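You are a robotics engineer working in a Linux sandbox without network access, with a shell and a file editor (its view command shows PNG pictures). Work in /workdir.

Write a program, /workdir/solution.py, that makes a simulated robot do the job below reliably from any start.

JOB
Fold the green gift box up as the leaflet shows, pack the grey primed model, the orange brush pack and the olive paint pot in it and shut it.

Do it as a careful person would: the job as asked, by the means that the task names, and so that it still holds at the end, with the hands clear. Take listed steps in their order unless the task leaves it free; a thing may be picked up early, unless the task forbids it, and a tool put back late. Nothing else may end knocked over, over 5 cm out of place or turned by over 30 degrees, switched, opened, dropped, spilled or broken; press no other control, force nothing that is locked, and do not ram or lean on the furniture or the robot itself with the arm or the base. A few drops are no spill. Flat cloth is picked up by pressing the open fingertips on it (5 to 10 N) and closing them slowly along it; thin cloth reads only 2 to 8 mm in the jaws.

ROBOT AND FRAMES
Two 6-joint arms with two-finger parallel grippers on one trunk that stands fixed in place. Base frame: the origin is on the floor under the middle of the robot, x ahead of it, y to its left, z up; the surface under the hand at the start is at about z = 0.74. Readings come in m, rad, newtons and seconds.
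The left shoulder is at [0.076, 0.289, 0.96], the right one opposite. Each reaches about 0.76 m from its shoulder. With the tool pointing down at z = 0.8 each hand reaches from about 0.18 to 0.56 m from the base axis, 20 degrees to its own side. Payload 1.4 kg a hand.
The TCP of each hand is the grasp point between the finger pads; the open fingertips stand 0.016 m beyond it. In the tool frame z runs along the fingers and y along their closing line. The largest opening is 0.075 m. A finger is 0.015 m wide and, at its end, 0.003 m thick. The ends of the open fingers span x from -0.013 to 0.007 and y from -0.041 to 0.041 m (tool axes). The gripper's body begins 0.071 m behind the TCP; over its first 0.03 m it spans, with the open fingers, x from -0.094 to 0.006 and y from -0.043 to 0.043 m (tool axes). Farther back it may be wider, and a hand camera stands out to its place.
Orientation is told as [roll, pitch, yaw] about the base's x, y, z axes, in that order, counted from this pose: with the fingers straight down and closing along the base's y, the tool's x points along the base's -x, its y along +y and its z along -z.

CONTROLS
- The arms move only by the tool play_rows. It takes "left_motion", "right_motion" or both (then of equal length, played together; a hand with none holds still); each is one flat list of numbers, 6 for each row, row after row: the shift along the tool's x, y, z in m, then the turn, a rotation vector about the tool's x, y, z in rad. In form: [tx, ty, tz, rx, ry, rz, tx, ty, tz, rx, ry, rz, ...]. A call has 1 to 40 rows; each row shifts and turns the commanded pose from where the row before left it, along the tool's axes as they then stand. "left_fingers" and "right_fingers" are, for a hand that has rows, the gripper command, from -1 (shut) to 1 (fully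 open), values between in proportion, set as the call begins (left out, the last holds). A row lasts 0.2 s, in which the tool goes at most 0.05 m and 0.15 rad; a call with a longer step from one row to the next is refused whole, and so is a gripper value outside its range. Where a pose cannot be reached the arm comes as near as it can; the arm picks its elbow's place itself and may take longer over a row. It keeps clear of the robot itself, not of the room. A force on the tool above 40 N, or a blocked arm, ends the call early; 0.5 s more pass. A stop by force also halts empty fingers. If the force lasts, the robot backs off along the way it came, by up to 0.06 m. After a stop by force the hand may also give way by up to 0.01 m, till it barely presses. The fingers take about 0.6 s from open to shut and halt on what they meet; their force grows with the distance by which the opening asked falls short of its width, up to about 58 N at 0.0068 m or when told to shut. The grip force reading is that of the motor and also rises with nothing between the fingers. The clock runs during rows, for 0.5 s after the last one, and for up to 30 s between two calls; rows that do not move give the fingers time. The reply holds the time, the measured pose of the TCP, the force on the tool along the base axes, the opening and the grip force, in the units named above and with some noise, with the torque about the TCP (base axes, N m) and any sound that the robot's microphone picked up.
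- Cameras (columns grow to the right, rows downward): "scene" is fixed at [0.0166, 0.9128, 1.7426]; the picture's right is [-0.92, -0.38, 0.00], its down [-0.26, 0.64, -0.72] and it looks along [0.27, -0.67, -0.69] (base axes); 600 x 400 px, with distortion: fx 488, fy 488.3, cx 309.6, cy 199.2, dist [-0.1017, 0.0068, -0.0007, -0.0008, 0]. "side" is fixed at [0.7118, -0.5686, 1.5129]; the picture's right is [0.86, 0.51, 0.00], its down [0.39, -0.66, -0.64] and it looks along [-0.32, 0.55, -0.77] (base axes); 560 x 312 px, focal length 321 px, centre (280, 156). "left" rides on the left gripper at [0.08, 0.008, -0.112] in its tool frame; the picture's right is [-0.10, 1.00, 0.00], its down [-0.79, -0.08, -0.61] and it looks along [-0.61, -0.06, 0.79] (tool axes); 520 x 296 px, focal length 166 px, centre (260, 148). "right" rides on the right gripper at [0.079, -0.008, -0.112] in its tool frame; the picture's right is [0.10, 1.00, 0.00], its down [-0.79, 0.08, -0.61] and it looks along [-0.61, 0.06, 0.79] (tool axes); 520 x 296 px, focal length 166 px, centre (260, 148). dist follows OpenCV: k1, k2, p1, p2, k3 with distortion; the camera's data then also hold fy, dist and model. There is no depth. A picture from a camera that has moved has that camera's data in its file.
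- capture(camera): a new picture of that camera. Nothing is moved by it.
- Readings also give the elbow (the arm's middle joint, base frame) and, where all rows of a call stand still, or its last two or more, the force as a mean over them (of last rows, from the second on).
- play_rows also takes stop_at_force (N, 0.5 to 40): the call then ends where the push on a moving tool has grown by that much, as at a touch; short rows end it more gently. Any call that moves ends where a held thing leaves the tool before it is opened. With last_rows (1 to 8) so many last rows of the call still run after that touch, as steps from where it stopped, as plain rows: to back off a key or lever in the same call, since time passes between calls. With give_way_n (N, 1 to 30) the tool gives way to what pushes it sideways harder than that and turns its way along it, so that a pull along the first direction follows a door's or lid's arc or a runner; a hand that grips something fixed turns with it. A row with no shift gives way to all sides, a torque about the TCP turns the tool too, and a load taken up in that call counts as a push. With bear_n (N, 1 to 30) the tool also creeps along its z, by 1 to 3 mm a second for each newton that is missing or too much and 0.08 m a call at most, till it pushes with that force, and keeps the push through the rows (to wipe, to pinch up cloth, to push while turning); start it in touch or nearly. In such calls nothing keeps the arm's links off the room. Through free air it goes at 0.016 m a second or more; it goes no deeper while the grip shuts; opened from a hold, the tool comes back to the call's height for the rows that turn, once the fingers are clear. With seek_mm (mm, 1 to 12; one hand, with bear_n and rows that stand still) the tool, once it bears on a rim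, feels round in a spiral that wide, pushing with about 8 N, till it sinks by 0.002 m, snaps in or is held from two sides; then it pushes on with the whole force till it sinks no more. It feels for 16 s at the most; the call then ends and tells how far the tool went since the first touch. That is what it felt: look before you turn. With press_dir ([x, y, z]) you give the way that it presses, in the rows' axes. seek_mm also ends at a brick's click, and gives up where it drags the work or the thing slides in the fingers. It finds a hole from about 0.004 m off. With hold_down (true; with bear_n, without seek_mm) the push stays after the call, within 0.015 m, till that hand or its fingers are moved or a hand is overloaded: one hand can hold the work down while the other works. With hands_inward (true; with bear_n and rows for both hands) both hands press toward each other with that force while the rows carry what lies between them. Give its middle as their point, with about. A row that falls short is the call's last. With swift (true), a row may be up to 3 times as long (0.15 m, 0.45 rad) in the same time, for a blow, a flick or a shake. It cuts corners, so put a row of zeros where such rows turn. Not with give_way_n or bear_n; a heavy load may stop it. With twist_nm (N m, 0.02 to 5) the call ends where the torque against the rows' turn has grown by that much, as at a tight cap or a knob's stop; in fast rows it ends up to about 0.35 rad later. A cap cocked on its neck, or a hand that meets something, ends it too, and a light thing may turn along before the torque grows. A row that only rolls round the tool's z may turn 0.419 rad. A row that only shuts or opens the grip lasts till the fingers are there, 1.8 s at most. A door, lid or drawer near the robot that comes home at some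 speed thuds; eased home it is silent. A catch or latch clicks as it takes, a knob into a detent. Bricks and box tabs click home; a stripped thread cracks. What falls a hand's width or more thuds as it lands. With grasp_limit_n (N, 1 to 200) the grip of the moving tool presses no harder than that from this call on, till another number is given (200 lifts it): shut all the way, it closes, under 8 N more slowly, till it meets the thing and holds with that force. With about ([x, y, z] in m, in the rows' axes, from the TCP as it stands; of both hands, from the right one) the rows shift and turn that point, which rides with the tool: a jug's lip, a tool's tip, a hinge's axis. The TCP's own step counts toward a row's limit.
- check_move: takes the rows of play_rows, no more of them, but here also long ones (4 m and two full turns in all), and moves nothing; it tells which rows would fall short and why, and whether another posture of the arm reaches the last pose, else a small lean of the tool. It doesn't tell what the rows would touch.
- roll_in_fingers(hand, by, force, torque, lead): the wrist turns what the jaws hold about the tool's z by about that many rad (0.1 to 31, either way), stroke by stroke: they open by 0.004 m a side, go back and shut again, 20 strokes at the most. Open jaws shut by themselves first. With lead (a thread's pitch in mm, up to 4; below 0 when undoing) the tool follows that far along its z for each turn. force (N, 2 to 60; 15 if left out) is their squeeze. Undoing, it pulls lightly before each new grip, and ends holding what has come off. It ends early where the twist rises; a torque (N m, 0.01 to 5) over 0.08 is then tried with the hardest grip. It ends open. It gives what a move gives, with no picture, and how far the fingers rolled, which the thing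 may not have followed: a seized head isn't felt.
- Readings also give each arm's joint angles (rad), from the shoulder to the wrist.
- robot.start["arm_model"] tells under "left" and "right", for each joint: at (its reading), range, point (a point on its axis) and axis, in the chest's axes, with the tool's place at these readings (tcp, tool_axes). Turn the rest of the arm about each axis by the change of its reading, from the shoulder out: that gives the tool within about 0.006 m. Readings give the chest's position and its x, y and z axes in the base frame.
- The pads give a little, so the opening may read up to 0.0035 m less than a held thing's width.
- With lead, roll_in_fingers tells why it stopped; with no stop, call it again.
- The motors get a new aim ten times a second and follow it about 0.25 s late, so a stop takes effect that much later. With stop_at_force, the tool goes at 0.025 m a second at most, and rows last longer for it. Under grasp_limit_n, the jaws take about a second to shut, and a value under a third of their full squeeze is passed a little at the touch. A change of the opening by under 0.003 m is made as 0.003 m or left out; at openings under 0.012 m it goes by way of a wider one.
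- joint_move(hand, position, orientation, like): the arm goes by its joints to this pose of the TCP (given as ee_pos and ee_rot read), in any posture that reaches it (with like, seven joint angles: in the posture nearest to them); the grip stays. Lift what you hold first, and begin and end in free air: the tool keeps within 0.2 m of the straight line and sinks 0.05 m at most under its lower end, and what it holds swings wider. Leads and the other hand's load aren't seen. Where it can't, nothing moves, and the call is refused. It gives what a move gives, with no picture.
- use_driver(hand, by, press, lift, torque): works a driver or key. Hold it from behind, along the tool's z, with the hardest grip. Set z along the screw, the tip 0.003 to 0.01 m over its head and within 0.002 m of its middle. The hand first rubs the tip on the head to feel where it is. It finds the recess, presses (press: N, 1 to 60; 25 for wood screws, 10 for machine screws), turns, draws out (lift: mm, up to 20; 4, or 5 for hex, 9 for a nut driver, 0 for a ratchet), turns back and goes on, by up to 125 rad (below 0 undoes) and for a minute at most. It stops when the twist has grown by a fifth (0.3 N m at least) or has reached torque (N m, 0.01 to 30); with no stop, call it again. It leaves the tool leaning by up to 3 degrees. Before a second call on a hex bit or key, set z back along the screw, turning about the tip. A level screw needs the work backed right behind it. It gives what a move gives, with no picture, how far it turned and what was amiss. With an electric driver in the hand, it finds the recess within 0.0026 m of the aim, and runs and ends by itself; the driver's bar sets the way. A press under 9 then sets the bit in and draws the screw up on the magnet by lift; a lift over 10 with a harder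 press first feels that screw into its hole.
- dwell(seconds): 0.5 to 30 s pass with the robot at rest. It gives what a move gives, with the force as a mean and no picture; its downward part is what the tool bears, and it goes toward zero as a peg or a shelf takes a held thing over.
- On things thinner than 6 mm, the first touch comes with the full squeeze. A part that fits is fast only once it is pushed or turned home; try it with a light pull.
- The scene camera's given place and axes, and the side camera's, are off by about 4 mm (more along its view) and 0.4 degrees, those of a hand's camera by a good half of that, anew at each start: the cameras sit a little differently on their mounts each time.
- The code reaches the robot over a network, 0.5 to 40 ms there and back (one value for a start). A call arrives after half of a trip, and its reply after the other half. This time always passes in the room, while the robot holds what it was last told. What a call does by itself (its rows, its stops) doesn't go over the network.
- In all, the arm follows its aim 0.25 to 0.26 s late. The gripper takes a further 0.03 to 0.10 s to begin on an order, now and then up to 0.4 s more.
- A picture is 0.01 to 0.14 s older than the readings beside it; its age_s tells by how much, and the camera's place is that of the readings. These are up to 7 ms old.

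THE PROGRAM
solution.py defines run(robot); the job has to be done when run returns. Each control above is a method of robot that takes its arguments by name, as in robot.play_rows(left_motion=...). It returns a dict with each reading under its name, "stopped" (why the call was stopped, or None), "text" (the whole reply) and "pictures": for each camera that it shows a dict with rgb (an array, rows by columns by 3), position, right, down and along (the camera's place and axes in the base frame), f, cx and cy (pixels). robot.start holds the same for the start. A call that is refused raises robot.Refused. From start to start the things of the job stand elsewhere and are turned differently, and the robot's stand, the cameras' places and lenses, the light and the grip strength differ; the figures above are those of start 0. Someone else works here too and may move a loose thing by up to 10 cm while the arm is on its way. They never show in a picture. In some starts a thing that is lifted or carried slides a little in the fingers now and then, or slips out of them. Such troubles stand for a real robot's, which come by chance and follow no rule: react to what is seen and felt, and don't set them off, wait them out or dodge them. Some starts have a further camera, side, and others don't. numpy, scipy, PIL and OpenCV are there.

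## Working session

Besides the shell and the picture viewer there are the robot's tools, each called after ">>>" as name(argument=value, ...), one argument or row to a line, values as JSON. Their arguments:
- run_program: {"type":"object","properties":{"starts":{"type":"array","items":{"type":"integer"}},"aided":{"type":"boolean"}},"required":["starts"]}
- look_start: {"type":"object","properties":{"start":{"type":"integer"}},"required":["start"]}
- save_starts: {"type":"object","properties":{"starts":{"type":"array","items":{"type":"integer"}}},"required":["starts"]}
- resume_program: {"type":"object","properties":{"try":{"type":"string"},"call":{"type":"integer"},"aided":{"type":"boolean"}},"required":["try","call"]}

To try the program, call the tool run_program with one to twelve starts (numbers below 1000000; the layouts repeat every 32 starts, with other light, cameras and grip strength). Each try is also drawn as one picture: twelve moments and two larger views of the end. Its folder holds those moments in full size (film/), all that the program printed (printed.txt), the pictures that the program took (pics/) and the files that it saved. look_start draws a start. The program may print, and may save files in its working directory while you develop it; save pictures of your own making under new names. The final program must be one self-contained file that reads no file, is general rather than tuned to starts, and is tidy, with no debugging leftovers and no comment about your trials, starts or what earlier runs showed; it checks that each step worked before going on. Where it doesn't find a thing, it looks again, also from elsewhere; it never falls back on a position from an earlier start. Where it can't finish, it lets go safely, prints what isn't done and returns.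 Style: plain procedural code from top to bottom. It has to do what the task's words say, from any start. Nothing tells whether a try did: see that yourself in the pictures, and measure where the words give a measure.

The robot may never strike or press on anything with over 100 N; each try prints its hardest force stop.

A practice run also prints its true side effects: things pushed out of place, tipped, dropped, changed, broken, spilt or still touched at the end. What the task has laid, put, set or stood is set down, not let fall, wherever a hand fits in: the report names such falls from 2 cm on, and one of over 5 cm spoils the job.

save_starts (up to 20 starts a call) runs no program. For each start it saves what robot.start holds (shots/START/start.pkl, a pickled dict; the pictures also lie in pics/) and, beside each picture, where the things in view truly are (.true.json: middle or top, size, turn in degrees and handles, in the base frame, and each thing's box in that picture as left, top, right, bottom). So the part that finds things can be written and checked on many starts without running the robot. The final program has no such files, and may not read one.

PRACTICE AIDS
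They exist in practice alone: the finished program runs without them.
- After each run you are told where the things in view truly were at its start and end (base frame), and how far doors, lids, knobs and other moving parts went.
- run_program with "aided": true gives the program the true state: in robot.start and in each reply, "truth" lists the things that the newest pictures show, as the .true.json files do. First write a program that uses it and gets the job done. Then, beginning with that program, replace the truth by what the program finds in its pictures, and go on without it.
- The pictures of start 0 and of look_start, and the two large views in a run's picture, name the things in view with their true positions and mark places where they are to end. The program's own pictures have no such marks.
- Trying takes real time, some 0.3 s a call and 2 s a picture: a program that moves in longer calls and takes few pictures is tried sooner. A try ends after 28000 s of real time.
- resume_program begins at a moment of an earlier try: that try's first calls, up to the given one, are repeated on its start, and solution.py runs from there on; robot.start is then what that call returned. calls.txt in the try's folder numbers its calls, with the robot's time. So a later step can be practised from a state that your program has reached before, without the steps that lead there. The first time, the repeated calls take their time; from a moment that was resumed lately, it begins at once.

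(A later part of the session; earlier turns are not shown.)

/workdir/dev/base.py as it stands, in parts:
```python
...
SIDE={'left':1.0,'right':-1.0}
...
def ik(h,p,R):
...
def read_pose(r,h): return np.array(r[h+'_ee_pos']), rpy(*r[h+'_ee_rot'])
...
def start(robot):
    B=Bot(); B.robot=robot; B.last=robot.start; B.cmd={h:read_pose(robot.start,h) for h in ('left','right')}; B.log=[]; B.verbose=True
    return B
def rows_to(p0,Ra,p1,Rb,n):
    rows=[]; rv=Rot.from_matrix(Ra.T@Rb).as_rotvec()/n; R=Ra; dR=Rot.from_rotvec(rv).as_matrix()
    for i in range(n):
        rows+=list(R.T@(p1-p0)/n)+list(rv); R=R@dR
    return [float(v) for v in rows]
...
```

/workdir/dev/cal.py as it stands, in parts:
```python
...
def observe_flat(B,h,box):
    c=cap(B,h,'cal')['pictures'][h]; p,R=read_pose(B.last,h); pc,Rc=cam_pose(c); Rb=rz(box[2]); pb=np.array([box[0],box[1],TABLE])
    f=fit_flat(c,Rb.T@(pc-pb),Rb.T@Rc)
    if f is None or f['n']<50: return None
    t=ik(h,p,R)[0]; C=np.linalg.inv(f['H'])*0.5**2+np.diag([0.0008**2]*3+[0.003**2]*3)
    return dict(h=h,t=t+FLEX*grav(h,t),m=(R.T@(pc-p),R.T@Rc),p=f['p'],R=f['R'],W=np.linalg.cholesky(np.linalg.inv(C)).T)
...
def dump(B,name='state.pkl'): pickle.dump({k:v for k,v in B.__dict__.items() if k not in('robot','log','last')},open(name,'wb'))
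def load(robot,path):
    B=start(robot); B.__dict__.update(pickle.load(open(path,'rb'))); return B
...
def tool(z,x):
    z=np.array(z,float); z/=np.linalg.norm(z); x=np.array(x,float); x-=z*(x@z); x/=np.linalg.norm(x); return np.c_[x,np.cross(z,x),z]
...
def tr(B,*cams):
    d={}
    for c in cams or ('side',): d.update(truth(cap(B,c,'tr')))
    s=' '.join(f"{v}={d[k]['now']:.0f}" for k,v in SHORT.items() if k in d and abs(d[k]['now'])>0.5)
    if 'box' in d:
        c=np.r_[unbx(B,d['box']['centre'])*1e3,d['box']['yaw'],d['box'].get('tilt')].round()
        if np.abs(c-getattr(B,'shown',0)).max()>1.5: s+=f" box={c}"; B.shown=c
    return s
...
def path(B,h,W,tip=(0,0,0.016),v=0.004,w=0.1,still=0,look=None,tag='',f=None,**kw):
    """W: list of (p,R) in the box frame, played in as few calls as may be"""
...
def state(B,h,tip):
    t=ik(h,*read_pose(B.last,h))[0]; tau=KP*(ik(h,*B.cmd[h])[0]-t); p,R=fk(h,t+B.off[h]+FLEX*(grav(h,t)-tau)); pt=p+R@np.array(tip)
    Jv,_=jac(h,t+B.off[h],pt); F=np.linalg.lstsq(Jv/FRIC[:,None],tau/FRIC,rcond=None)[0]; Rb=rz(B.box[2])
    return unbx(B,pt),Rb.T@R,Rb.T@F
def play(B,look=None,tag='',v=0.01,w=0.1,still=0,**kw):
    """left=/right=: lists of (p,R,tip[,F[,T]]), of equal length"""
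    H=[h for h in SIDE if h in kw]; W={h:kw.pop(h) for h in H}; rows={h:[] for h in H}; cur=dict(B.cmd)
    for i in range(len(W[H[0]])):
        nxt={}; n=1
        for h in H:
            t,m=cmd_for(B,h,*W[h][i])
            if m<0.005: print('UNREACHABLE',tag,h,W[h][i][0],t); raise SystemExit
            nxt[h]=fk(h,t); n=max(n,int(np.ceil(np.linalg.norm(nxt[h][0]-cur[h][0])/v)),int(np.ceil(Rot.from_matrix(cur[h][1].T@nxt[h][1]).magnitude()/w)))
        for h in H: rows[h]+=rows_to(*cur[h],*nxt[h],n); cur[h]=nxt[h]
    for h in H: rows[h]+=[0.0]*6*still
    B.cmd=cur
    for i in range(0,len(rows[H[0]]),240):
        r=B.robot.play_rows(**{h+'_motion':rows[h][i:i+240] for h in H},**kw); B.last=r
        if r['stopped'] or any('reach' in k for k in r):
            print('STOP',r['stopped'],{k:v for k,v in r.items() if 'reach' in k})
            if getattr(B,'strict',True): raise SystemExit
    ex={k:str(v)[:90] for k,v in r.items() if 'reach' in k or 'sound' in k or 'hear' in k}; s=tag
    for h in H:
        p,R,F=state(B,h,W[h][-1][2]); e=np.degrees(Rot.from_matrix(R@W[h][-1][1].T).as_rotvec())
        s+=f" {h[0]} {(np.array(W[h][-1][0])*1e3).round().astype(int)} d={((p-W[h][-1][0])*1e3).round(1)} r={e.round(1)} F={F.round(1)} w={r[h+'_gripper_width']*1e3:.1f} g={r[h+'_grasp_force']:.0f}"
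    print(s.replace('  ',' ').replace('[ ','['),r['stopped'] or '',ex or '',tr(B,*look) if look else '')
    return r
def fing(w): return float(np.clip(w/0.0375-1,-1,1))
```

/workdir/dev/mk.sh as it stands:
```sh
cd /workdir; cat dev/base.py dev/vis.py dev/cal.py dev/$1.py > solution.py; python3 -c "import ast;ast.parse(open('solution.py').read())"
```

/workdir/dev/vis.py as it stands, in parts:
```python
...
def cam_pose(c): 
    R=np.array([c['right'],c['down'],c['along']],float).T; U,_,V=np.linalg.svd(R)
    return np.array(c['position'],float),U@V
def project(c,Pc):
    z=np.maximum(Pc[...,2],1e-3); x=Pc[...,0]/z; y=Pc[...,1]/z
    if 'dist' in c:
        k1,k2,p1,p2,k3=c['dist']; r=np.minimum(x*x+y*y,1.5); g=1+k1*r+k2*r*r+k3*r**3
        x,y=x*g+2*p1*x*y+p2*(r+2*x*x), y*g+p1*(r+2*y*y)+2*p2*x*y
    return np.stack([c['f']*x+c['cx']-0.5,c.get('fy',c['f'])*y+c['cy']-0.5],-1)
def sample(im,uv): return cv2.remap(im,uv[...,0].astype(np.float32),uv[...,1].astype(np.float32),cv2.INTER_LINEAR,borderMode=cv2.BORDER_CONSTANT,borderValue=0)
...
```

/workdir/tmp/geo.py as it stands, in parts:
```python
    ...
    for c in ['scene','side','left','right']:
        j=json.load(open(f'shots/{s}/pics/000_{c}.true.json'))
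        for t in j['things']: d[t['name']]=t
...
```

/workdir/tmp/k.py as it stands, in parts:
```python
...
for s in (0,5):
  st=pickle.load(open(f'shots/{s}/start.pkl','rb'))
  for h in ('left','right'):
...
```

View /workdir/tmp/a.png

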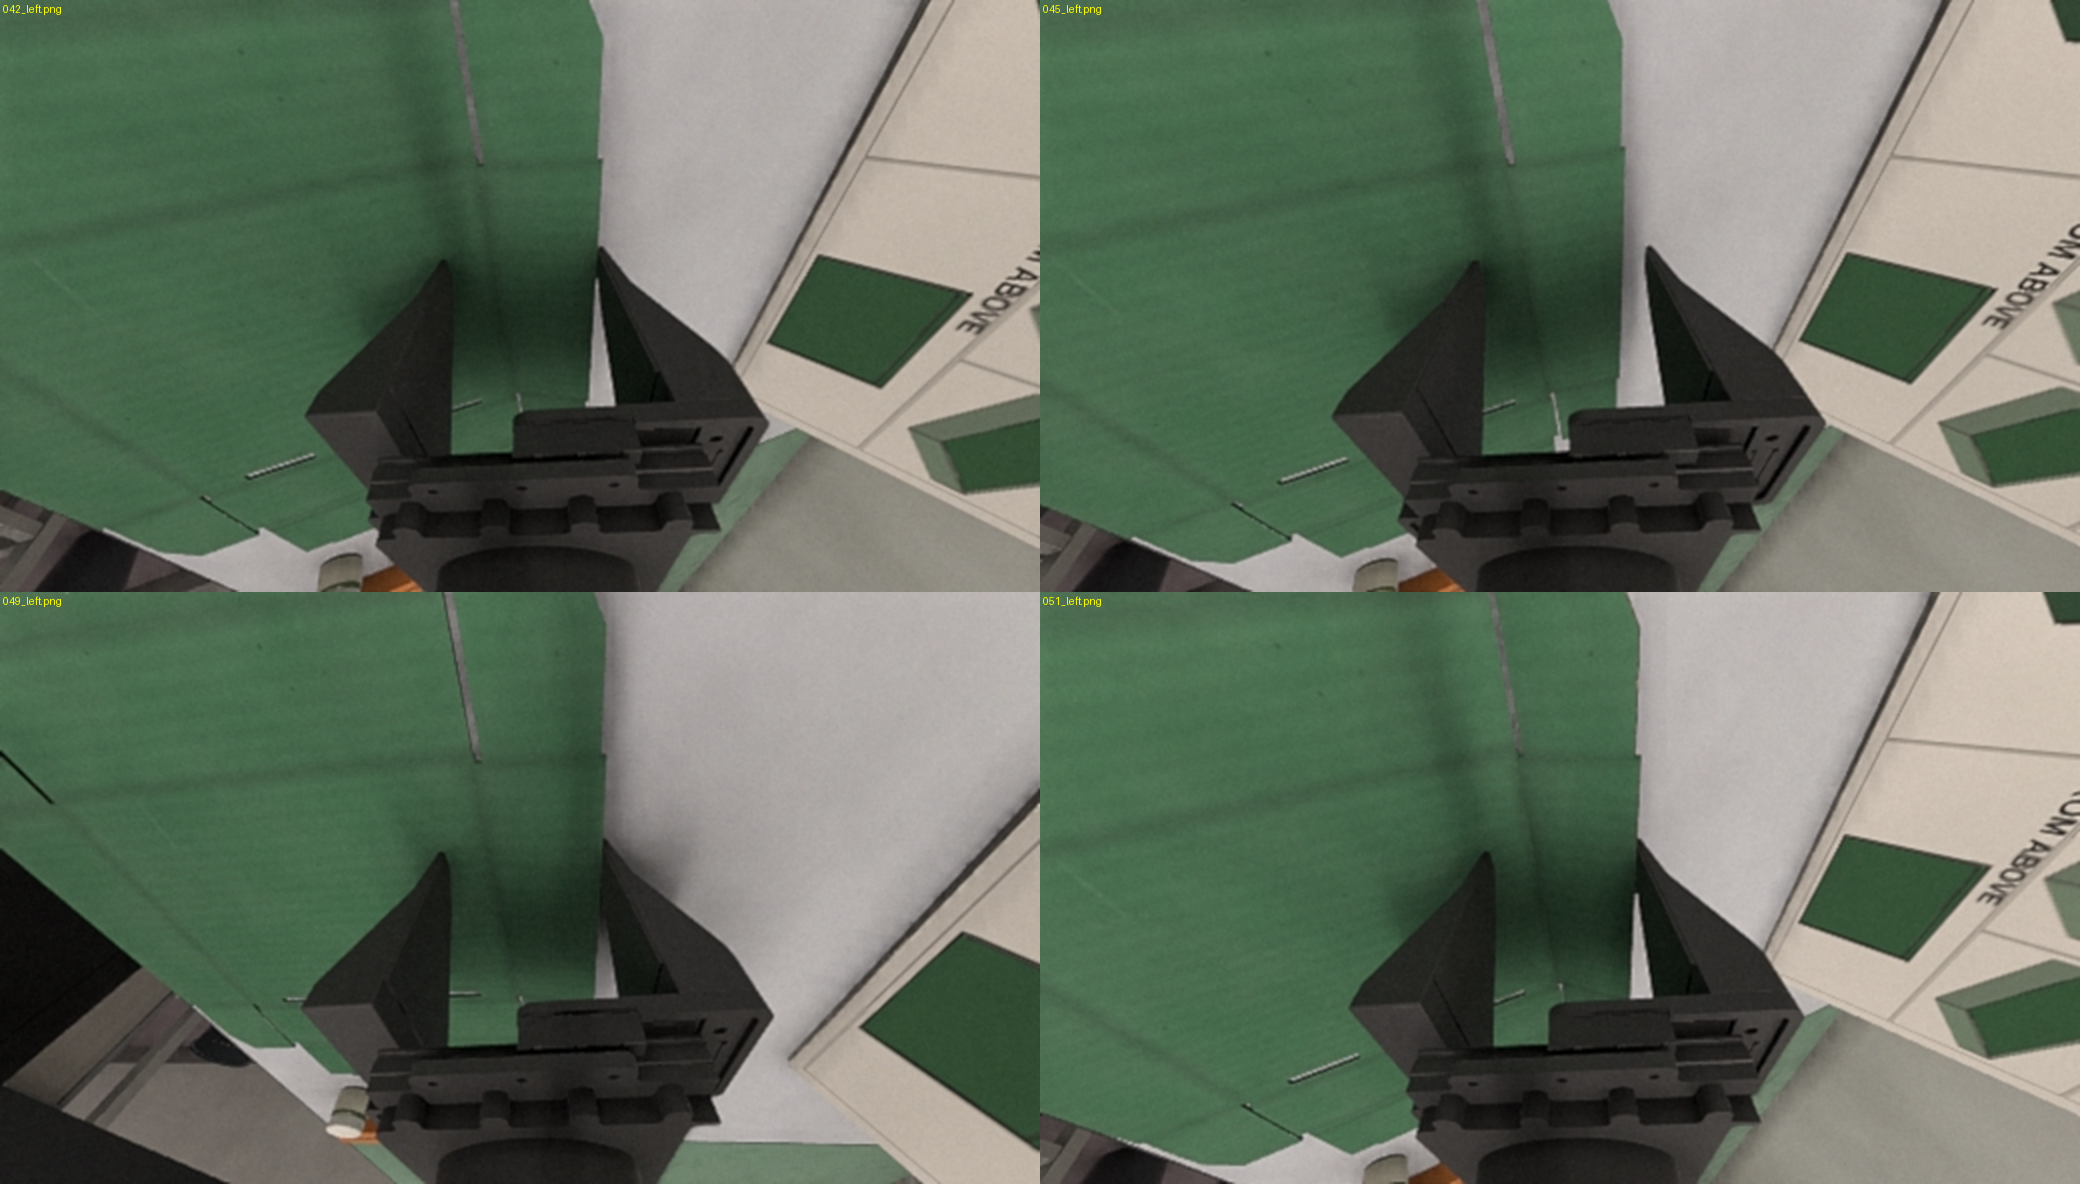

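```bash
cd /workdir; cat > dev/e10.py <<'E'
def run(robot):
    B=load(robot,'/workdir/runs/005_start22/state.pkl'); L=('left',); B.cmd={h:read_pose(robot.start,h) for h in SIDE}; print(robot.start['stopped'])
    y=0.03; Rv=tool((0,0,-1),(0,1,0)); out=(-0.002,0.0375,0.016); TIP=(-0.002,0,0.016)
    p,R,_=state(B,'left',TIP)
    play(B,left=[(p+[-0.01,0,0.02],R,TIP)],left_fingers=1,still=2)
    play(B,left=[((0.145,y,0.07),Rv,out)],v=0.03,look=L)
    Rr=tool((0.0,0.35,-1),(-1,-0.3,0))
    play(B,right=[((-0.03,-0.05,0.04),Rr,TIP)],right_fingers=-1,v=0.04)
    play(B,right=[((-0.03,-0.05,0.002),Rr,TIP),((-0.03,-0.05,0.002),Rr,TIP,(2,3,-24))],v=0.02)
    play(B,left=[((0.140,y,0.015),Rv,out)],v=0.02,look=L); dump(B,'s1.pkl')
    A=lambda th,r:(0.0914+r*np.cos(np.radians(th)),y,0.0014+r*np.sin(np.radians(th)))
    for p,F in (((0.130,y,0.016),(-3,0,0)),((0.124,y,0.024),(-7,0,1)),((0.116,y,0.031),(-7,0,1)),((0.105,y,0.035),(-7,0,0)),(A(90,0.036),(-7,0,0))):
        play(B,left=[(p,Rv,out,F)],look=L)
    back=lambda:play(B,left=[(A(90,0.038),Rv,out),((0.135,y,0.03),Rv,out)],look=L,v=0.02,tag='back')
    back()
    for th in (110,125,140):
        play(B,left=[(A(60,0.04),Rv,out),(A(90,0.038),Rv,out,(-4,0,0)),(A(th,0.038),Rv,out,(-8*np.sin(np.radians(th)),0,8*np.cos(np.radians(th))))],look=L,v=0.015)
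        back()
    robot.dwell(seconds=20); print(tr(B,*L))
    dump(B)
E
sh dev/mk.sh e10
```

```text
(no output)
```

>>> resume_program(
  try="019_start22",
  call=41,
  aided=true,
)

```text
start 22: the program ran to its end; ended at 66 s after 5 calls; force stops 0; side effects: none; picture: runs/020_start22/film.png
truly, at the start (base frame, m): green gift box middle [0.38, 0.076, 0.741], turned 2.0 degrees; grey primed model middle [0.477, -0.145, 0.757], turned -62.0 degrees; green gift box inside top [0.38, 0.078, 0.743], turned 2.0 degrees; orange brush pack middle [0.321, -0.212, 0.75], turned 0.0 degrees; olive paint pot middle [0.309, -0.15, 0.756], turned -64.0 degrees; green gift box left side middle [0.264, 0.073, 0.741], turned to 0.0 degrees (shut 90.0, open 0.0); green gift box left back ear middle [0.261, 0.173, 0.741], turned to 0.0 degrees (shut 90.0, open 0.0); green gift box back wall middle [0.377, 0.177, 0.741], turned to -0.0 degrees (shut 90.0, open 0.0); green gift box inner wall middle [0.384, -0.081, 0.741], turned to -0.0 degrees (shut 90.0, open 0.0); green gift box wall top middle [0.383, -0.053, 0.741], turned to -0.0 degrees (shut 90.0, open 0.0); green gift box left front ear middle [0.267, -0.03, 0.741], turned to -0.0 degrees (shut 90.0, open 0.0); green gift box front wall middle [0.383, -0.025, 0.741], turned to -0.0 degrees (shut 90.0, open 0.0); green gift box left lid wing middle [0.268, 0.273, 0.741], turned to 0.0 degrees (shut 90.0, open 0.0); green gift box lid middle [0.374, 0.273, 0.741], turned to 0.0 degrees (shut 90.0, open 0.0); green gift box right side middle [0.496, 0.079, 0.741], turned to 0.0 degrees (shut 90.0, open 0.0); green gift box right back ear middle [0.493, 0.18, 0.741], turned to 0.0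 degrees (shut 90.0, open 0.0)
truly, at the end (base frame, m): green gift box middle [0.371, 0.076, 0.741], turned 2.0 degrees; grey primed model middle [0.477, -0.145, 0.757], turned -62.0 degrees; green gift box inside top [0.371, 0.078, 0.743], turned 2.0 degrees; orange brush pack middle [0.321, -0.212, 0.75], turned 0.0 degrees; green gift box front wall middle [0.374, -0.025, 0.742], turned to 0.0 degrees (shut 90.0, open 0.0); green gift box right back ear middle [0.481, 0.18, 0.754], turned to 0.0 degrees (shut 90.0, open 0.0); green gift box wall top middle [0.375, -0.053, 0.742], turned to 0.0 degrees (shut 90.0, open 0.0); green gift box right side middle [0.484, 0.079, 0.754], turned to 30.9 degrees (shut 90.0, open 0.0); green gift box inner wall middle [0.375, -0.08, 0.742], turned to 0.0 degrees (shut 90.0, open 0.0); green gift box left front ear middle [0.258, -0.029, 0.742], turned to 0.0 degrees (shut 90.0, open 0.0); green gift box left side middle [0.255, 0.073, 0.742], turned to 0.0 degrees (shut 90.0, open 0.0); green gift box right front ear middle [0.486, -0.023, 0.754], turned to -0.0 degrees (shut 90.0, open 0.0); green gift box back wall middle [0.368, 0.178, 0.741], turned to -0.0 degrees (shut 90.0, open 0.0); green gift box right lid wing middle [0.471, 0.28, 0.742], turned to 0.0 degrees (shut 90.0, open 0.0); green gift box left back ear middle [0.252, 0.174, 0.742], turned to 0.0 degrees (shut 90.0, open 0.0); green gift box lid middle [0.366, 0.274, 0.741], turned to 0.0 degrees (shut 90.0, open 0.0)
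truly, parts that move: green gift box left side turns from 90 (shut) to 0 (open) degrees: 0 at the start, 0 to 0 on the way, 0 at the end; green gift box left back ear turns from 90 (shut) to 0 (open) degrees: 0 at the start, 0 to 0 on the way, 0 at the end; green gift box back wall turns from 90 (shut) to 0 (open) degrees: -0 at the start, -0 to -0 on the way, -0 at the end; green gift box inner wall turns from 90 (shut) to 0 (open) degrees: -0 at the start, -0 to -0 on the way, 0 at the end; green gift box wall top turns from 90 (shut) to 0 (open) degrees: -0 at the start, -0 to -0 on the way, 0 at the end; green gift box left front ear turns from 90 (shut) to 0 (open) degrees: -0 at the start, -0 to -0 on the way, 0 at the end; green gift box front wall turns from 90 (shut) to 0 (open) degrees: -0 at the start, -0 to -0 on the way, 0 at the end; green gift box left lid wing turns from 90 (shut) to 0 (open) degrees: 0 at the start, 0 to 0 on the way, 0 at the end
stopped in row 8 (left hand): the arm was blocked; the commanded pose is now the measured one
 l [87 37 42] d=[-5.8  1.8 -10.6] r=[1.  2.6 -0.1] F=[0.9 -0.6 1.8] w=75.1 g=0   
 l [145 30 70] d=[-3.4 -2.2 -6. ] r=[0.2 2.3 -0.4] F=[2. -0.4 0.5] w=75.1 g=0   RS=31 box=[-11.  12.   1.   2.   0.]
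 r [-30 -50 40] d=[2. -11.2  4.2] r=[-1.6 0.5 -2. ] F=[-0.3 2.5 -3.6] w=0.0 g=45   
STOP None {'right hand out of reach, approached as far as the arm can': 'row 3 (row 3: the arm would meet the other arm; short by 0.014 m and 0.035 rad)'}
```

```bash
cd /workdir; cat > dev/e10.py <<'E'
def run(robot):
    B=load(robot,'/workdir/runs/005_start22/state.pkl'); L=('left',)
    y=0.03; Rv=tool((0.06,0,-1),(0,1,0)); Rv=tool((-0.07,0,-1),(0,1,0)); out=(-0.002,0.0375,0.016); TIP=(-0.002,0,0.016)
    play(B,left=[((0.143,y,0.05),Rv,out)],v=0.04,look=L)
    Rr=tool((0.2,0.25,-1),(0.3,-1,0)); HP=(-0.04,-0.04,0.001)
    play(B,right=[((-0.04,-0.04,0.04),Rr,TIP)],right_fingers=-1,v=0.04)
    play(B,right=[(HP,Rr,TIP),(HP,Rr,TIP,(3,0,-25))],v=0.02)
    play(B,left=[((0.143,y,0.001),Rv,out),((0.143,y,0.001),Rv,out,(0,0,-3))],v=0.015,look=L); dump(B,'s1.pkl')
    A=lambda th,r:(0.0914+r*np.cos(np.radians(th)),y,0.0014+r*np.sin(np.radians(th)))
    play(B,left=[((0.1395,y,0.001),Rv,out,(-4,0,-3)),((0.1395,y,0.001),Rv,out,(-11,0,-1))],look=L)
    for p,F in (((0.139,y,0.008),(-11,0,2.5)),((0.1365,y,0.016),(-10,0,4)),((0.133,y,0.022),(-9,0,3)),((0.128,y,0.027),(-8,0,2)),((0.116,y,0.031),(-7,0,1)),((0.105,y,0.035),(-7,0,0)),(A(90,0.036),(-7,0,0))):
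        play(B,left=[(p,Rv,out,F)],look=L)
    back=lambda:play(B,left=[(A(90,0.038),Rv,out),((0.135,y,0.03),Rv,out)],look=L,v=0.02,tag='back')
    back()
    for th in (110,125,140):
        play(B,left=[(A(60,0.04),Rv,out),(A(90,0.038),Rv,out,(-4,0,0)),(A(th,0.038),Rv,out,(-8*np.sin(np.radians(th)),0,8*np.cos(np.radians(th))))],look=L,v=0.015)
        back()
    robot.dwell(seconds=20); print(tr(B,*L))
    dump(B)
E
sh dev/mk.sh e10
```

```text
(no output)
```

>>> resume_program(
  try="005_start22",
  call=24,
  aided=true,
)

```text
start 22: the program ran to its end; ended at 54 s after 21 calls; force stops 0; side effects: gift is still touched; picture: runs/021_start22/film.png
truly, at the start (base frame, m): green gift box middle [0.38, 0.076, 0.741], turned 2.0 degrees; grey primed model middle [0.477, -0.145, 0.757], turned -62.0 degrees; green gift box inside top [0.38, 0.078, 0.743], turned 2.0 degrees; orange brush pack middle [0.321, -0.212, 0.75], turned 0.0 degrees; olive paint pot middle [0.309, -0.15, 0.756], turned -64.0 degrees; green gift box left side middle [0.264, 0.073, 0.741], turned to 0.0 degrees (shut 90.0, open 0.0); green gift box left back ear middle [0.261, 0.173, 0.741], turned to 0.0 degrees (shut 90.0, open 0.0); green gift box back wall middle [0.377, 0.177, 0.741], turned to -0.0 degrees (shut 90.0, open 0.0); green gift box inner wall middle [0.384, -0.081, 0.741], turned to -0.0 degrees (shut 90.0, open 0.0); green gift box wall top middle [0.383, -0.053, 0.741], turned to -0.0 degrees (shut 90.0, open 0.0); green gift box left front ear middle [0.267, -0.03, 0.741], turned to -0.0 degrees (shut 90.0, open 0.0); green gift box front wall middle [0.383, -0.025, 0.741], turned to -0.0 degrees (shut 90.0, open 0.0); green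 gift box left lid wing middle [0.268, 0.273, 0.741], turned to 0.0 degrees (shut 90.0, open 0.0); green gift box lid middle [0.374, 0.273, 0.741], turned to 0.0 degrees (shut 90.0, open 0.0); green gift box right side middle [0.496, 0.079, 0.741], turned to 0.0 degrees (shut 90.0, open 0.0); green gift box right back ear middle [0.493, 0.18, 0.741], turned to 0.0 degrees (shut 90.0, open 0.0)
truly, at the end (base frame, m): green gift box middle [0.379, 0.076, 0.741], turned 2.0 degrees; grey primed model middle [0.477, -0.145, 0.757], turned -62.0 degrees; green gift box inside top [0.379, 0.078, 0.743], turned 2.0 degrees; orange brush pack middle [0.321, -0.212, 0.75], turned 0.0 degrees; green gift box front wall middle [0.383, -0.025, 0.742], turned to 0.0 degrees (shut 90.0, open 0.0); green gift box back wall middle [0.376, 0.177, 0.741], turned to 0.0 degrees (shut 90.0, open 0.0); green gift box left side middle [0.263, 0.072, 0.741], turned to 0.0 degrees (shut 90.0, open 0.0); green gift box left front ear middle [0.267, -0.03, 0.742], turned to 0.0 degrees (shut 90.0, open 0.0); green gift box wall top middle [0.383, -0.053, 0.742], turned to -0.0 degrees (shut 90.0, open 0.0); green gift box right side middle [0.496, 0.08, 0.742], turned to 0.0 degrees (shut 90.0, open 0.0); green gift box inner wall middle [0.384, -0.081, 0.742], turned to -0.0 degrees (shut 90.0, open 0.0); green gift box right back ear middle [0.492, 0.18, 0.742], turned to 0.1 degrees (shut 90.0, open 0.0); green gift box left back ear middle [0.26, 0.173, 0.742], turned to 0.0 degrees (shut 90.0, open 0.0); green gift box lid middle [0.373, 0.273, 0.741], turned to -0.0 degrees (shut 90.0, open 0.0); green gift box right front ear middle [0.499, -0.023, 0.742], turned to 0.0 degrees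 (shut 90.0, open 0.0); green gift box right lid wing middle [0.479, 0.28, 0.742], turned to -0.0 degrees (shut 90.0, open 0.0)
truly, parts that move: green gift box left side turns from 90 (shut) to 0 (open) degrees: 0 at the start, 0 to 0 on the way, 0 at the end; green gift box left back ear turns from 90 (shut) to 0 (open) degrees: 0 at the start, 0 to 0 on the way, 0 at the end; green gift box back wall turns from 90 (shut) to 0 (open) degrees: -0 at the start, -0 to -0 on the way, 0 at the end; green gift box inner wall turns from 90 (shut) to 0 (open) degrees: -0 at the start, -0 to -0 on the way, -0 at the end; green gift box wall top turns from 90 (shut) to 0 (open) degrees: -0 at the start, -0 to -0 on the way, -0 at the end; green gift box left front ear turns from 90 (shut) to 0 (open) degrees: -0 at the start, -0 to -0 on the way, 0 at the end; green gift box front wall turns from 90 (shut) to 0 (open) degrees: -0 at the start, -0 to -0 on the way, 0 at the end; green gift box left lid wing turns from 90 (shut) to 0 (open) degrees: 0 at the start, 0 to 0 on the way, 0 at the end
 l [143 30 50] d=[0.7 -0.5 4.3] r=[-0.1 -0.4 0.4] F=[0.2 0.1 -1.1] w=75.1 g=0    box=[-2. 12.  1.  2.  0.]
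 r [-40 -40 40] d=[0.3 -0.9 1.3] r=[-0.2 -0.1 -0.3] F=[0.2 0.3 -0.8] w=0.0 g=44   
 r [-40 -40  1] d=[-1.5 -0.3 2.7] r=[-0.3 0.  0.2] F=[3.8  0.4 -27. ] w=0.0 g=45   
 l [143 30  1] d=[-3. -1.3 0.9] r=[-0.1 0.3 0.1] F=[0.2 0.3 -3.4] w=75.1 g=0   
 l [140 30  1] d=[-57.1  5.  2.3] r=[2. 11.2 1.2] F=[-4.4 1.4 -4.6] w=75.1 g=0   
 l [139 30  8] d=[-87.5 17.1 -4.3] r=[5.1 17.7 2.2] F=[-0.4 -0.2 0.9] w=75.1 g=0   
 l [136 30 16] d=[-77.5 14.5 -1.6] r=[4.3 16.  2.2] F=[0.3 -0.2 1.5] w=75.1 g=0   
 l [133 30 22] d=[-70.9 12.6 -4.5] r=[3.9 14.5 1.7] F=[-0. -0.1 1.4] w=75.1 g=0   
 l [128 30 27] d=[-65.4 12.  -6.8] r=[3.3 13.4 1.6] F=[-0. -0.  1.3] w=75.1 g=0   
 l [116 30 31] d=[-58.  10.7 -9. ] r=[2.8 11.9 1.3] F=[-0.2 0.  1.1] w=75.1 g=0   
 l [105 30 35] d=[-50.6 11.2 -10.7] r=[2.3 10.9 1.7] F=[-0.8 0.  1. ] w=74.8 g=0   
STOP None {'left hand out of reach, approached as far as the arm can': 'row 2 (row 2: the arm would meet the other arm; short by 0.006 m and 0.0 rad)'}
```

```bash
cd /workdir; cat > tmp/ortho3.py <<'E'
import sys; sys.path.insert(0,'dev')
exec(open('dev/base.py').read()); exec(open('dev/vis.py').read())
import json
def load_truth(s):
    T={}
    for c in ('scene','side','left','right'):
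        try: d=json.load(open(f'shots/{s}/pics/000_{c}.true.json'))
        except: continue
        L=[v for v in d.values() if isinstance(v,list)][0] if isinstance(d,dict) else d
        for t in L: T[t['name']]=t
    return T
if __name__=='__main__':
  tiles=[]; res=0.0035
  xs=np.arange(1.0,0.0,-res); ys=np.arange(0.85,-0.55,-res); X,Y=np.meshgrid(xs,ys,indexing='ij'); P=np.stack([X,Y,0*X+0.74],-1)
  for s in range(int(sys.argv[1]),int(sys.argv[2])):
    st=pickle.load(open(f'shots/{s}/start.pkl','rb')); ims=[]
    for cam in ('side','scene'):
        c=st['pictures'][cam]; p,R=cam_pose(c); ims.append(sample(c['rgb'],project(c,(P-p)@R)))
    im=np.where((ims[0].astype(int).sum(-1)>ims[1].astype(int).sum(-1)*0.7)[...,None],ims[0],ims[1]).copy()
    px=lambda x,y:(int((0.85-y)/res),int((1.0-x)/res))
    for y in (0.3,-0.3): cv2.circle(im,px(0.06,y),int(0.43/res),(255,0,0),1); cv2.circle(im,px(0.06,y),3,(255,255,0),-1)
    b=load_truth(s)['green gift box']; cv2.putText(im,f"{s}: {b['centre'][0]:.2f} {b['centre'][1]:.2f} {b['yaw']:.0f}",(5,15),0,0.5,(255,255,0),2)
    tiles.append(im)
  rows=[np.hstack(tiles[i:i+4]) for i in range(0,len(tiles),4)]
  cv2.imwrite('tmp/a.png',np.vstack(rows)[...,::-1])
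E
python3 tmp/ortho3.py 0 16; cp tmp/a.png tmp/b.png; python3 tmp/ortho3.py 16 32
```

```text
(no output)
```

View /workdir/tmp/b.png

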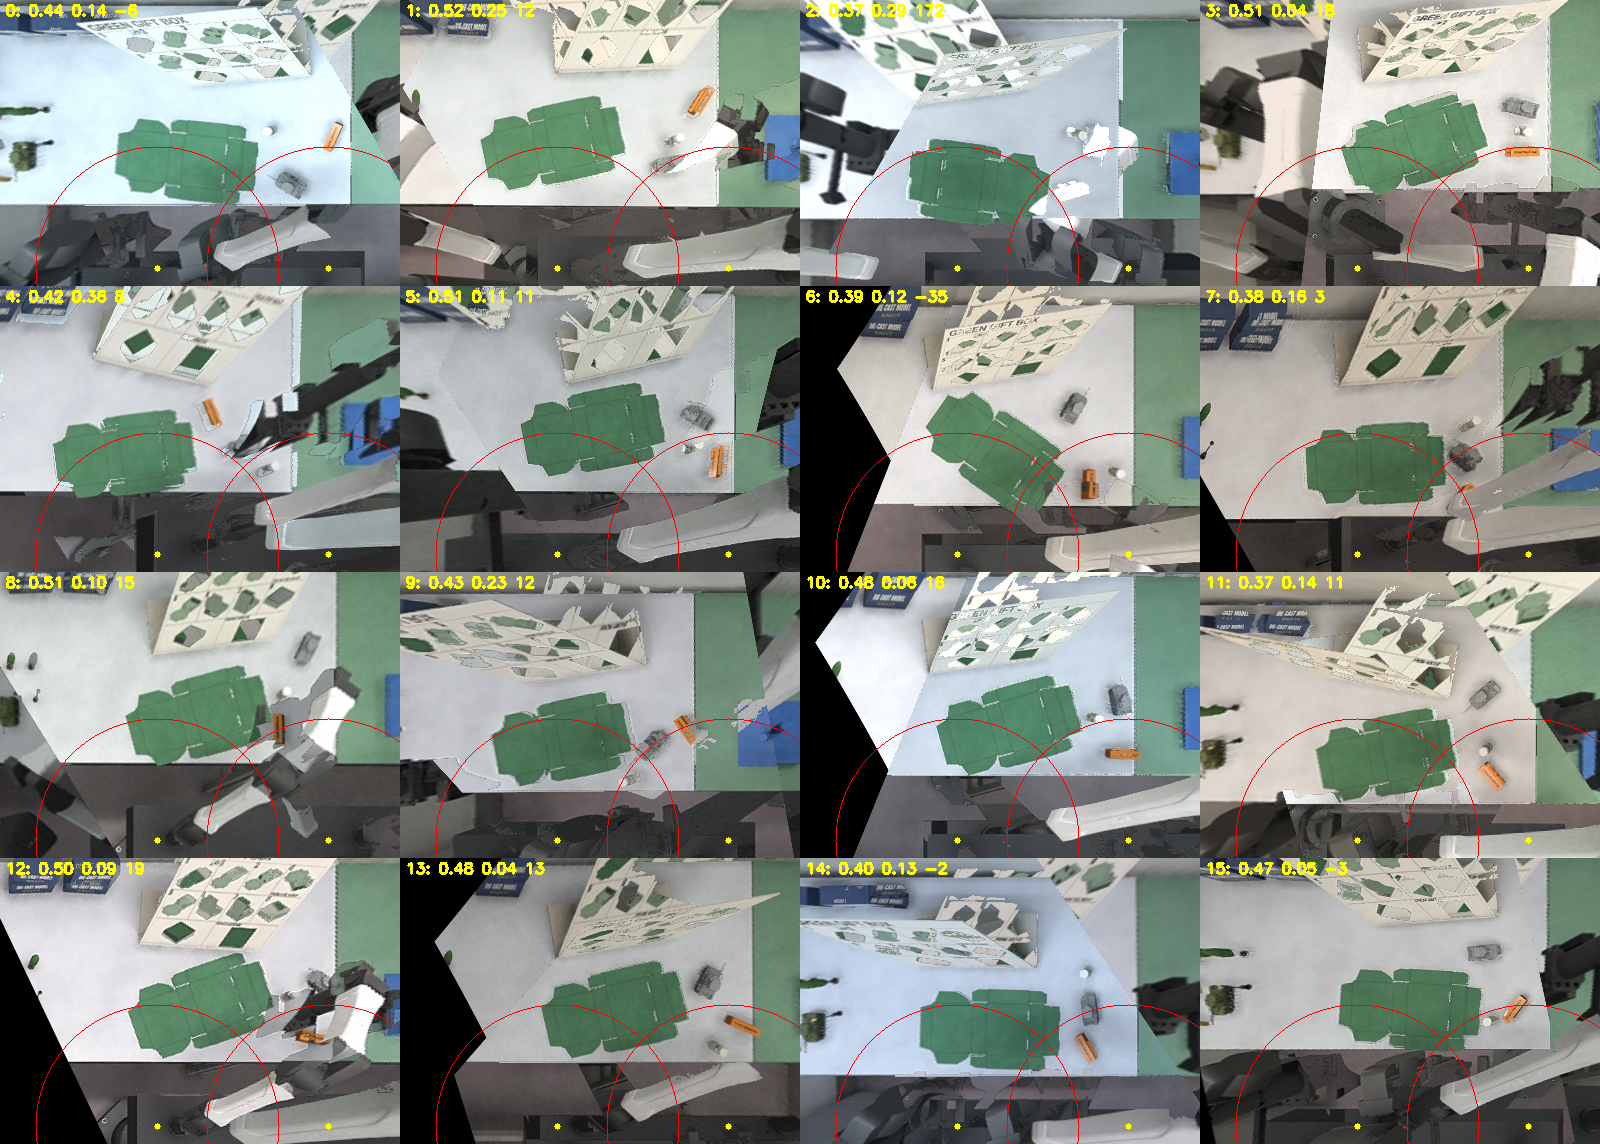

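View /workdir/tmp/a.png

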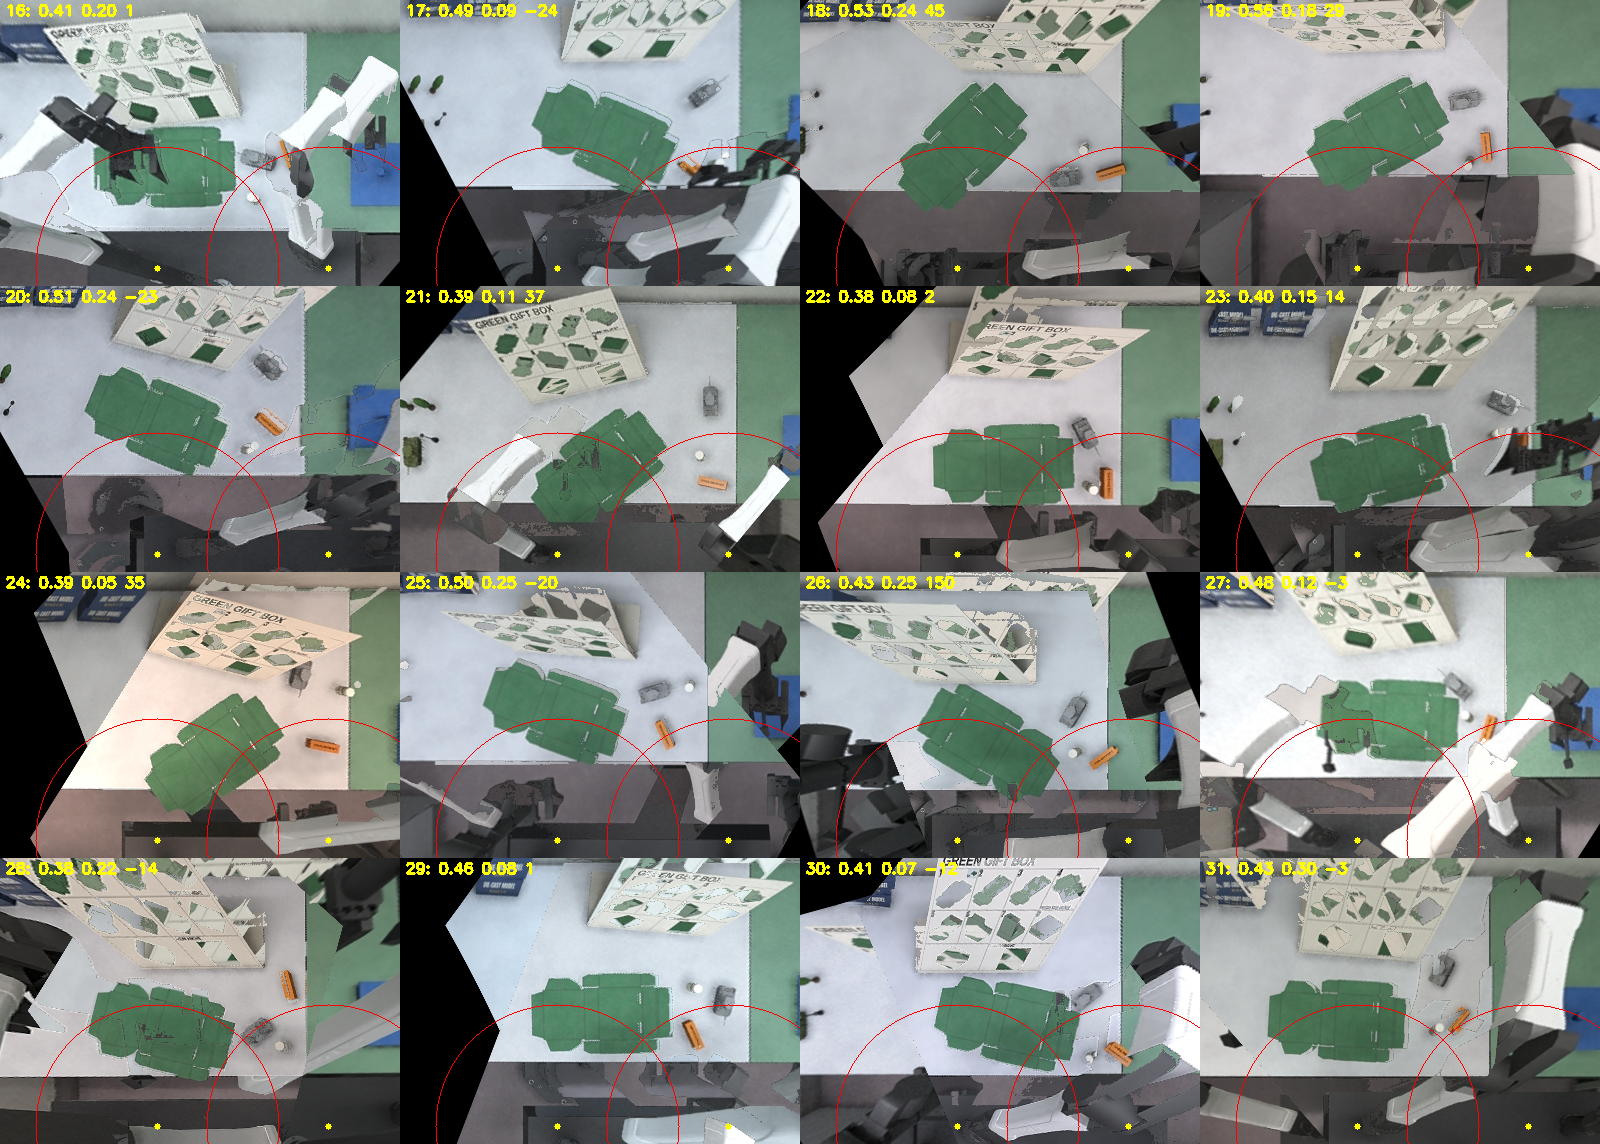

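```bash
cd /workdir; python3 - <<'E'
s=open('dev/cal.py').read()
s=s.replace("""g={r[h+'_grasp_force']:.0f}\"""","""g={r[h+'_grasp_force']:.0f} o={np.linalg.norm(read_pose(r,h)[0]-B.cmd[h][0])*1e3:.0f}\"""")
s=s.replace("r={e.round(1)} ","r={e.round().astype(int)} ")
open('dev/cal.py','w').write(s)
E
cat > dev/e9.py <<'E'
def run(robot):
    B=load(robot,'/workdir/runs/005_start22/state.pkl'); L=('left',)
    y=0.03; xi=0.071; N=24; z=0.0045
    def Rt(psi):
        a=np.radians(psi); return tool((np.sin(a),0,-np.cos(a)),(0,1,0))
    inner=lambda w:(-0.002,-w/2-0.001,0.016)
    P=lambda psi,w,n=N,x=xi:((x,y,z),Rt(psi),inner(w),(0,0,-n))
    W=lambda:B.last['left_gripper_width']
    play(B,left=[((xi,y,0.05),Rt(-2.5),inner(0.075))],left_fingers=1,v=0.04,still=1)
    play(B,left=[P(-2.5,0.075,0),P(-2.5,0.075)],v=0.02)
    for top,w0,w1,H in ((19,0.070,0.067,12),(30,0.070,0.062,9),(30,0.064,0.052,9)):
        play(B,left=[P(-2.5,w0)],left_fingers=-1,grasp_limit_n=H,still=4)
        ws=np.linspace(W(),w1,7)[1:]; an=np.linspace(-2.5,top,7)[1:]
        play(B,left=[P(a,w) for a,w in zip(an,ws)],w=0.1,v=0.02,look=L,tag='tilt')
        play(B,left=[P(top,0.075,15)],left_fingers=1,still=1,v=0.02)
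        play(B,left=[P(15,0.075),P(-2.5,0.075)],v=0.02,look=L)
    dump(B)
    play(B,left=[P(-3,0.045,N,0.085)],left_fingers=-1,grasp_limit_n=40,still=3,look=L)
    play(B,left=[P(-3,W(),N,0.088)],still=3,look=L)
    dump(B,'s2.pkl')
    for top in (0,20,35,50):
        play(B,left=[P(a,0.003,8,0.088) for a in np.linspace(0,top,4)],left_fingers=-1,v=0.02,look=L)
        play(B,left=[P(top,0.07,8,0.088-0.01)],left_fingers=fing(0.07),still=2,v=0.02,look=L)
        play(B,left=[P(0,0.07,8,0.088)],v=0.02)
        play(B,left=[P(0,0.003,8,0.088)],left_fingers=-1,v=0.02,still=4)
    dump(B,'s3.pkl')
E
sh dev/mk.sh e9
```

```text
(no output)
```

>>> resume_program(
  try="005_start22",
  call=24,
  aided=true,
)

```text
start 22: the program ran to its end; ended at 57 s after 16 calls; force stops 0; side effects: none; picture: runs/022_start22/film.png
truly, at the start (base frame, m): green gift box middle [0.38, 0.076, 0.741], turned 2.0 degrees; grey primed model middle [0.477, -0.145, 0.757], turned -62.0 degrees; green gift box inside top [0.38, 0.078, 0.743], turned 2.0 degrees; orange brush pack middle [0.321, -0.212, 0.75], turned 0.0 degrees; olive paint pot middle [0.309, -0.15, 0.756], turned -64.0 degrees; green gift box left side middle [0.264, 0.073, 0.741], turned to 0.0 degrees (shut 90.0, open 0.0); green gift box left back ear middle [0.261, 0.173, 0.741], turned to 0.0 degrees (shut 90.0, open 0.0); green gift box back wall middle [0.377, 0.177, 0.741], turned to -0.0 degrees (shut 90.0, open 0.0); green gift box inner wall middle [0.384, -0.081, 0.741], turned to -0.0 degrees (shut 90.0, open 0.0); green gift box wall top middle [0.383, -0.053, 0.741], turned to -0.0 degrees (shut 90.0, open 0.0); green gift box left front ear middle [0.267, -0.03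, 0.741], turned to -0.0 degrees (shut 90.0, open 0.0); green gift box front wall middle [0.383, -0.025, 0.741], turned to -0.0 degrees (shut 90.0, open 0.0); green gift box left lid wing middle [0.268, 0.273, 0.741], turned to 0.0 degrees (shut 90.0, open 0.0); green gift box lid middle [0.374, 0.273, 0.741], turned to 0.0 degrees (shut 90.0, open 0.0); green gift box right side middle [0.496, 0.079, 0.741], turned to 0.0 degrees (shut 90.0, open 0.0); green gift box right back ear middle [0.493, 0.18, 0.741], turned to 0.0 degrees (shut 90.0, open 0.0)
truly, at the end (base frame, m): green gift box middle [0.377, 0.075, 0.742], turned 1.0 degrees; grey primed model middle [0.477, -0.145, 0.757], turned -62.0 degrees; green gift box inside top [0.377, 0.077, 0.743], turned 1.0 degrees; orange brush pack middle [0.321, -0.212, 0.75], turned 0.0 degrees; olive paint pot middle [0.309, -0.15, 0.756], turned -64.0 degrees; green gift box right side middle [0.491, 0.078, 0.751], turned to 23.5 degrees (shut 90.0, open 0.0); green gift box right back ear middle [0.488, 0.179, 0.751], turned to 0.0 degrees (shut 90.0, open 0.0); green gift box back wall middle [0.374, 0.176, 0.742], turned to 0.0 degrees (shut 90.0, open 0.0); green gift box right front ear middle [0.493, -0.024, 0.751], turned to -0.0 degrees (shut 90.0, open 0.0); green gift box right lid wing middle [0.477, 0.278, 0.742], turned to 0.0 degrees (shut 90.0, open 0.0); green gift box front wall middle [0.379, -0.026, 0.742], turned to 0.0 degrees (shut 90.0, open 0.0); green gift box lid middle [0.372, 0.272, 0.742], turned to -0.0 degrees (shut 90.0, open 0.0); green gift box wall top middle [0.38, -0.054, 0.742], turned to -0.0 degrees (shut 90.0, open 0.0); green gift box inner wall middle [0.381, -0.081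, 0.742], turned to -0.0 degrees (shut 90.0, open 0.0); green gift box left side middle [0.26, 0.072, 0.742], turned to 0.1 degrees (shut 90.0, open 0.0); green gift box left back ear middle [0.258, 0.173, 0.742], turned to 0.0 degrees (shut 90.0, open 0.0)
truly, parts that move: green gift box left side turns from 90 (shut) to 0 (open) degrees: 0 at the start, 0 to 0.1 on the way, 0.1 at the end; green gift box left back ear turns from 90 (shut) to 0 (open) degrees: 0 at the start, 0 to 0.1 on the way, 0 at the end; green gift box back wall turns from 90 (shut) to 0 (open) degrees: -0 at the start, -0 to -0 on the way, 0 at the end; green gift box inner wall turns from 90 (shut) to 0 (open) degrees: -0 at the start, -0 to -0 on the way, -0 at the end; green gift box wall top turns from 90 (shut) to 0 (open) degrees: -0 at the start, -0 to -0 on the way, -0 at the end; green gift box left front ear turns from 90 (shut) to 0 (open) degrees: -0 at the start, -0 to -0 on the way, 0 at the end; green gift box front wall turns from 90 (shut) to 0 (open) degrees: -0 at the start, -0 to -0 on the way, 0 at the end; green gift box left lid wing turns from 90 (shut) to 0 (open) degrees: 0 at the start, 0 to 0 on the way, 0 at the end
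 l [71 30 50] d=[-0.8 -0.1 2.3] r=[0 0 0] F=[-0.3 0.2 -0.4] w=75.1 g=0 o=3   
 l [71 30 4] d=[-1.3 0.1 0.2] r=[0 0 0] F=[-0.2  0.2 -23.9] w=75.1 g=0 o=76   
 l [71 30 4] d=[-0.2 0.5 -0. ] r=[0 0 0] F=[0. -0. -24.] w=69.7 g=16 o=76   
tilt l [71 30 4] d=[-5.7 1.5 -2.7] r=[0 1 0] F=[0.2  0.2 -23.7] w=52.7 g=0 o=93   RS=7 box=[-1. 12.  1.  2.  0.]
 l [71 30 4] d=[1.2 -1.3 -0.3] r=[0 -1 0] F=[-0.4  0. -14.7] w=74.5 g=0 o=63   
 l [71 30 4] d=[1. 0.4 0.5] r=[1 0 0] F=[0.3 -0.3 -24.4] w=74.8 g=0 o=76   RS=7
 l [71 30 4] d=[2. 0.2 0.5] r=[0 0 0] F=[0.1 -0.2 -24.3] w=67.2 g=10 o=76   
tilt l [71 30 4] d=[4.5 -0.1 0.1] r=[0 0 0] F=[-0.3 -0.3 -22.5] w=58.1 g=6 o=123   RS=47
 l [71 30 4] d=[6.6 -1.4 0.4] r=[-1 -2 0] F=[-1.9 -0.1 -13.5] w=74.2 g=0 o=79   
 l [71 30 4] d=[6.9 0.2 0. ] r=[0 -2 0] F=[-0.5 -0.3 -23.8] w=75.1 g=0 o=78   RS=19
 l [71 30 4] d=[6.2 -0.2 -0. ] r=[0 -2 0] F=[-0.5 -0.1 -23.7] w=59.7 g=17 o=77   
STOP stopped in row 7 (left hand): the arm was blocked (hand on something outside); the commanded pose is now the measured one {}
```

```bash
cd /workdir; cat > dev/e11.py <<'E'
def run(robot):
    B=start(robot); rng=np.random.default_rng(0); D=[]; t0=time.time()
    def rnd(h,p):
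        for _ in range(200):
            a=rng.uniform(-np.pi,np.pi); b=rng.uniform(0,0.8)*rng.choice([0.3,1]); c=rng.uniform(-np.pi,np.pi)
            R=tool((np.sin(b)*np.cos(a),np.sin(b)*np.sin(a),-np.cos(b)),(np.cos(c),np.sin(c),0))
            if all(ik(h,q,R)[1]>0.05 for q in p): return R
    for i in range(4):
        pl=np.array([0.38,0.05,0.78]); pr=np.array([0.38,-0.3,0.78]); pe=np.array([0.38,0.0,0.78])
        Rl=rnd('left',[pl]); Rr=rnd('right',[pr,pe])
        L=rows_to(*B.cmd['left'],pl,Rl,1)+[0.0]*6*3; Rw=rows_to(*B.cmd['right'],pr,Rr,1)+rows_to(pr,Rr,pe,Rr,3)
        r=robot.check_move(left_motion=L,right_motion=Rw); print(time.time()-t0,{k:v for k,v in r.items() if k not in('pictures','text')})
E
sh dev/mk.sh e11
```

```text
(no output)
```

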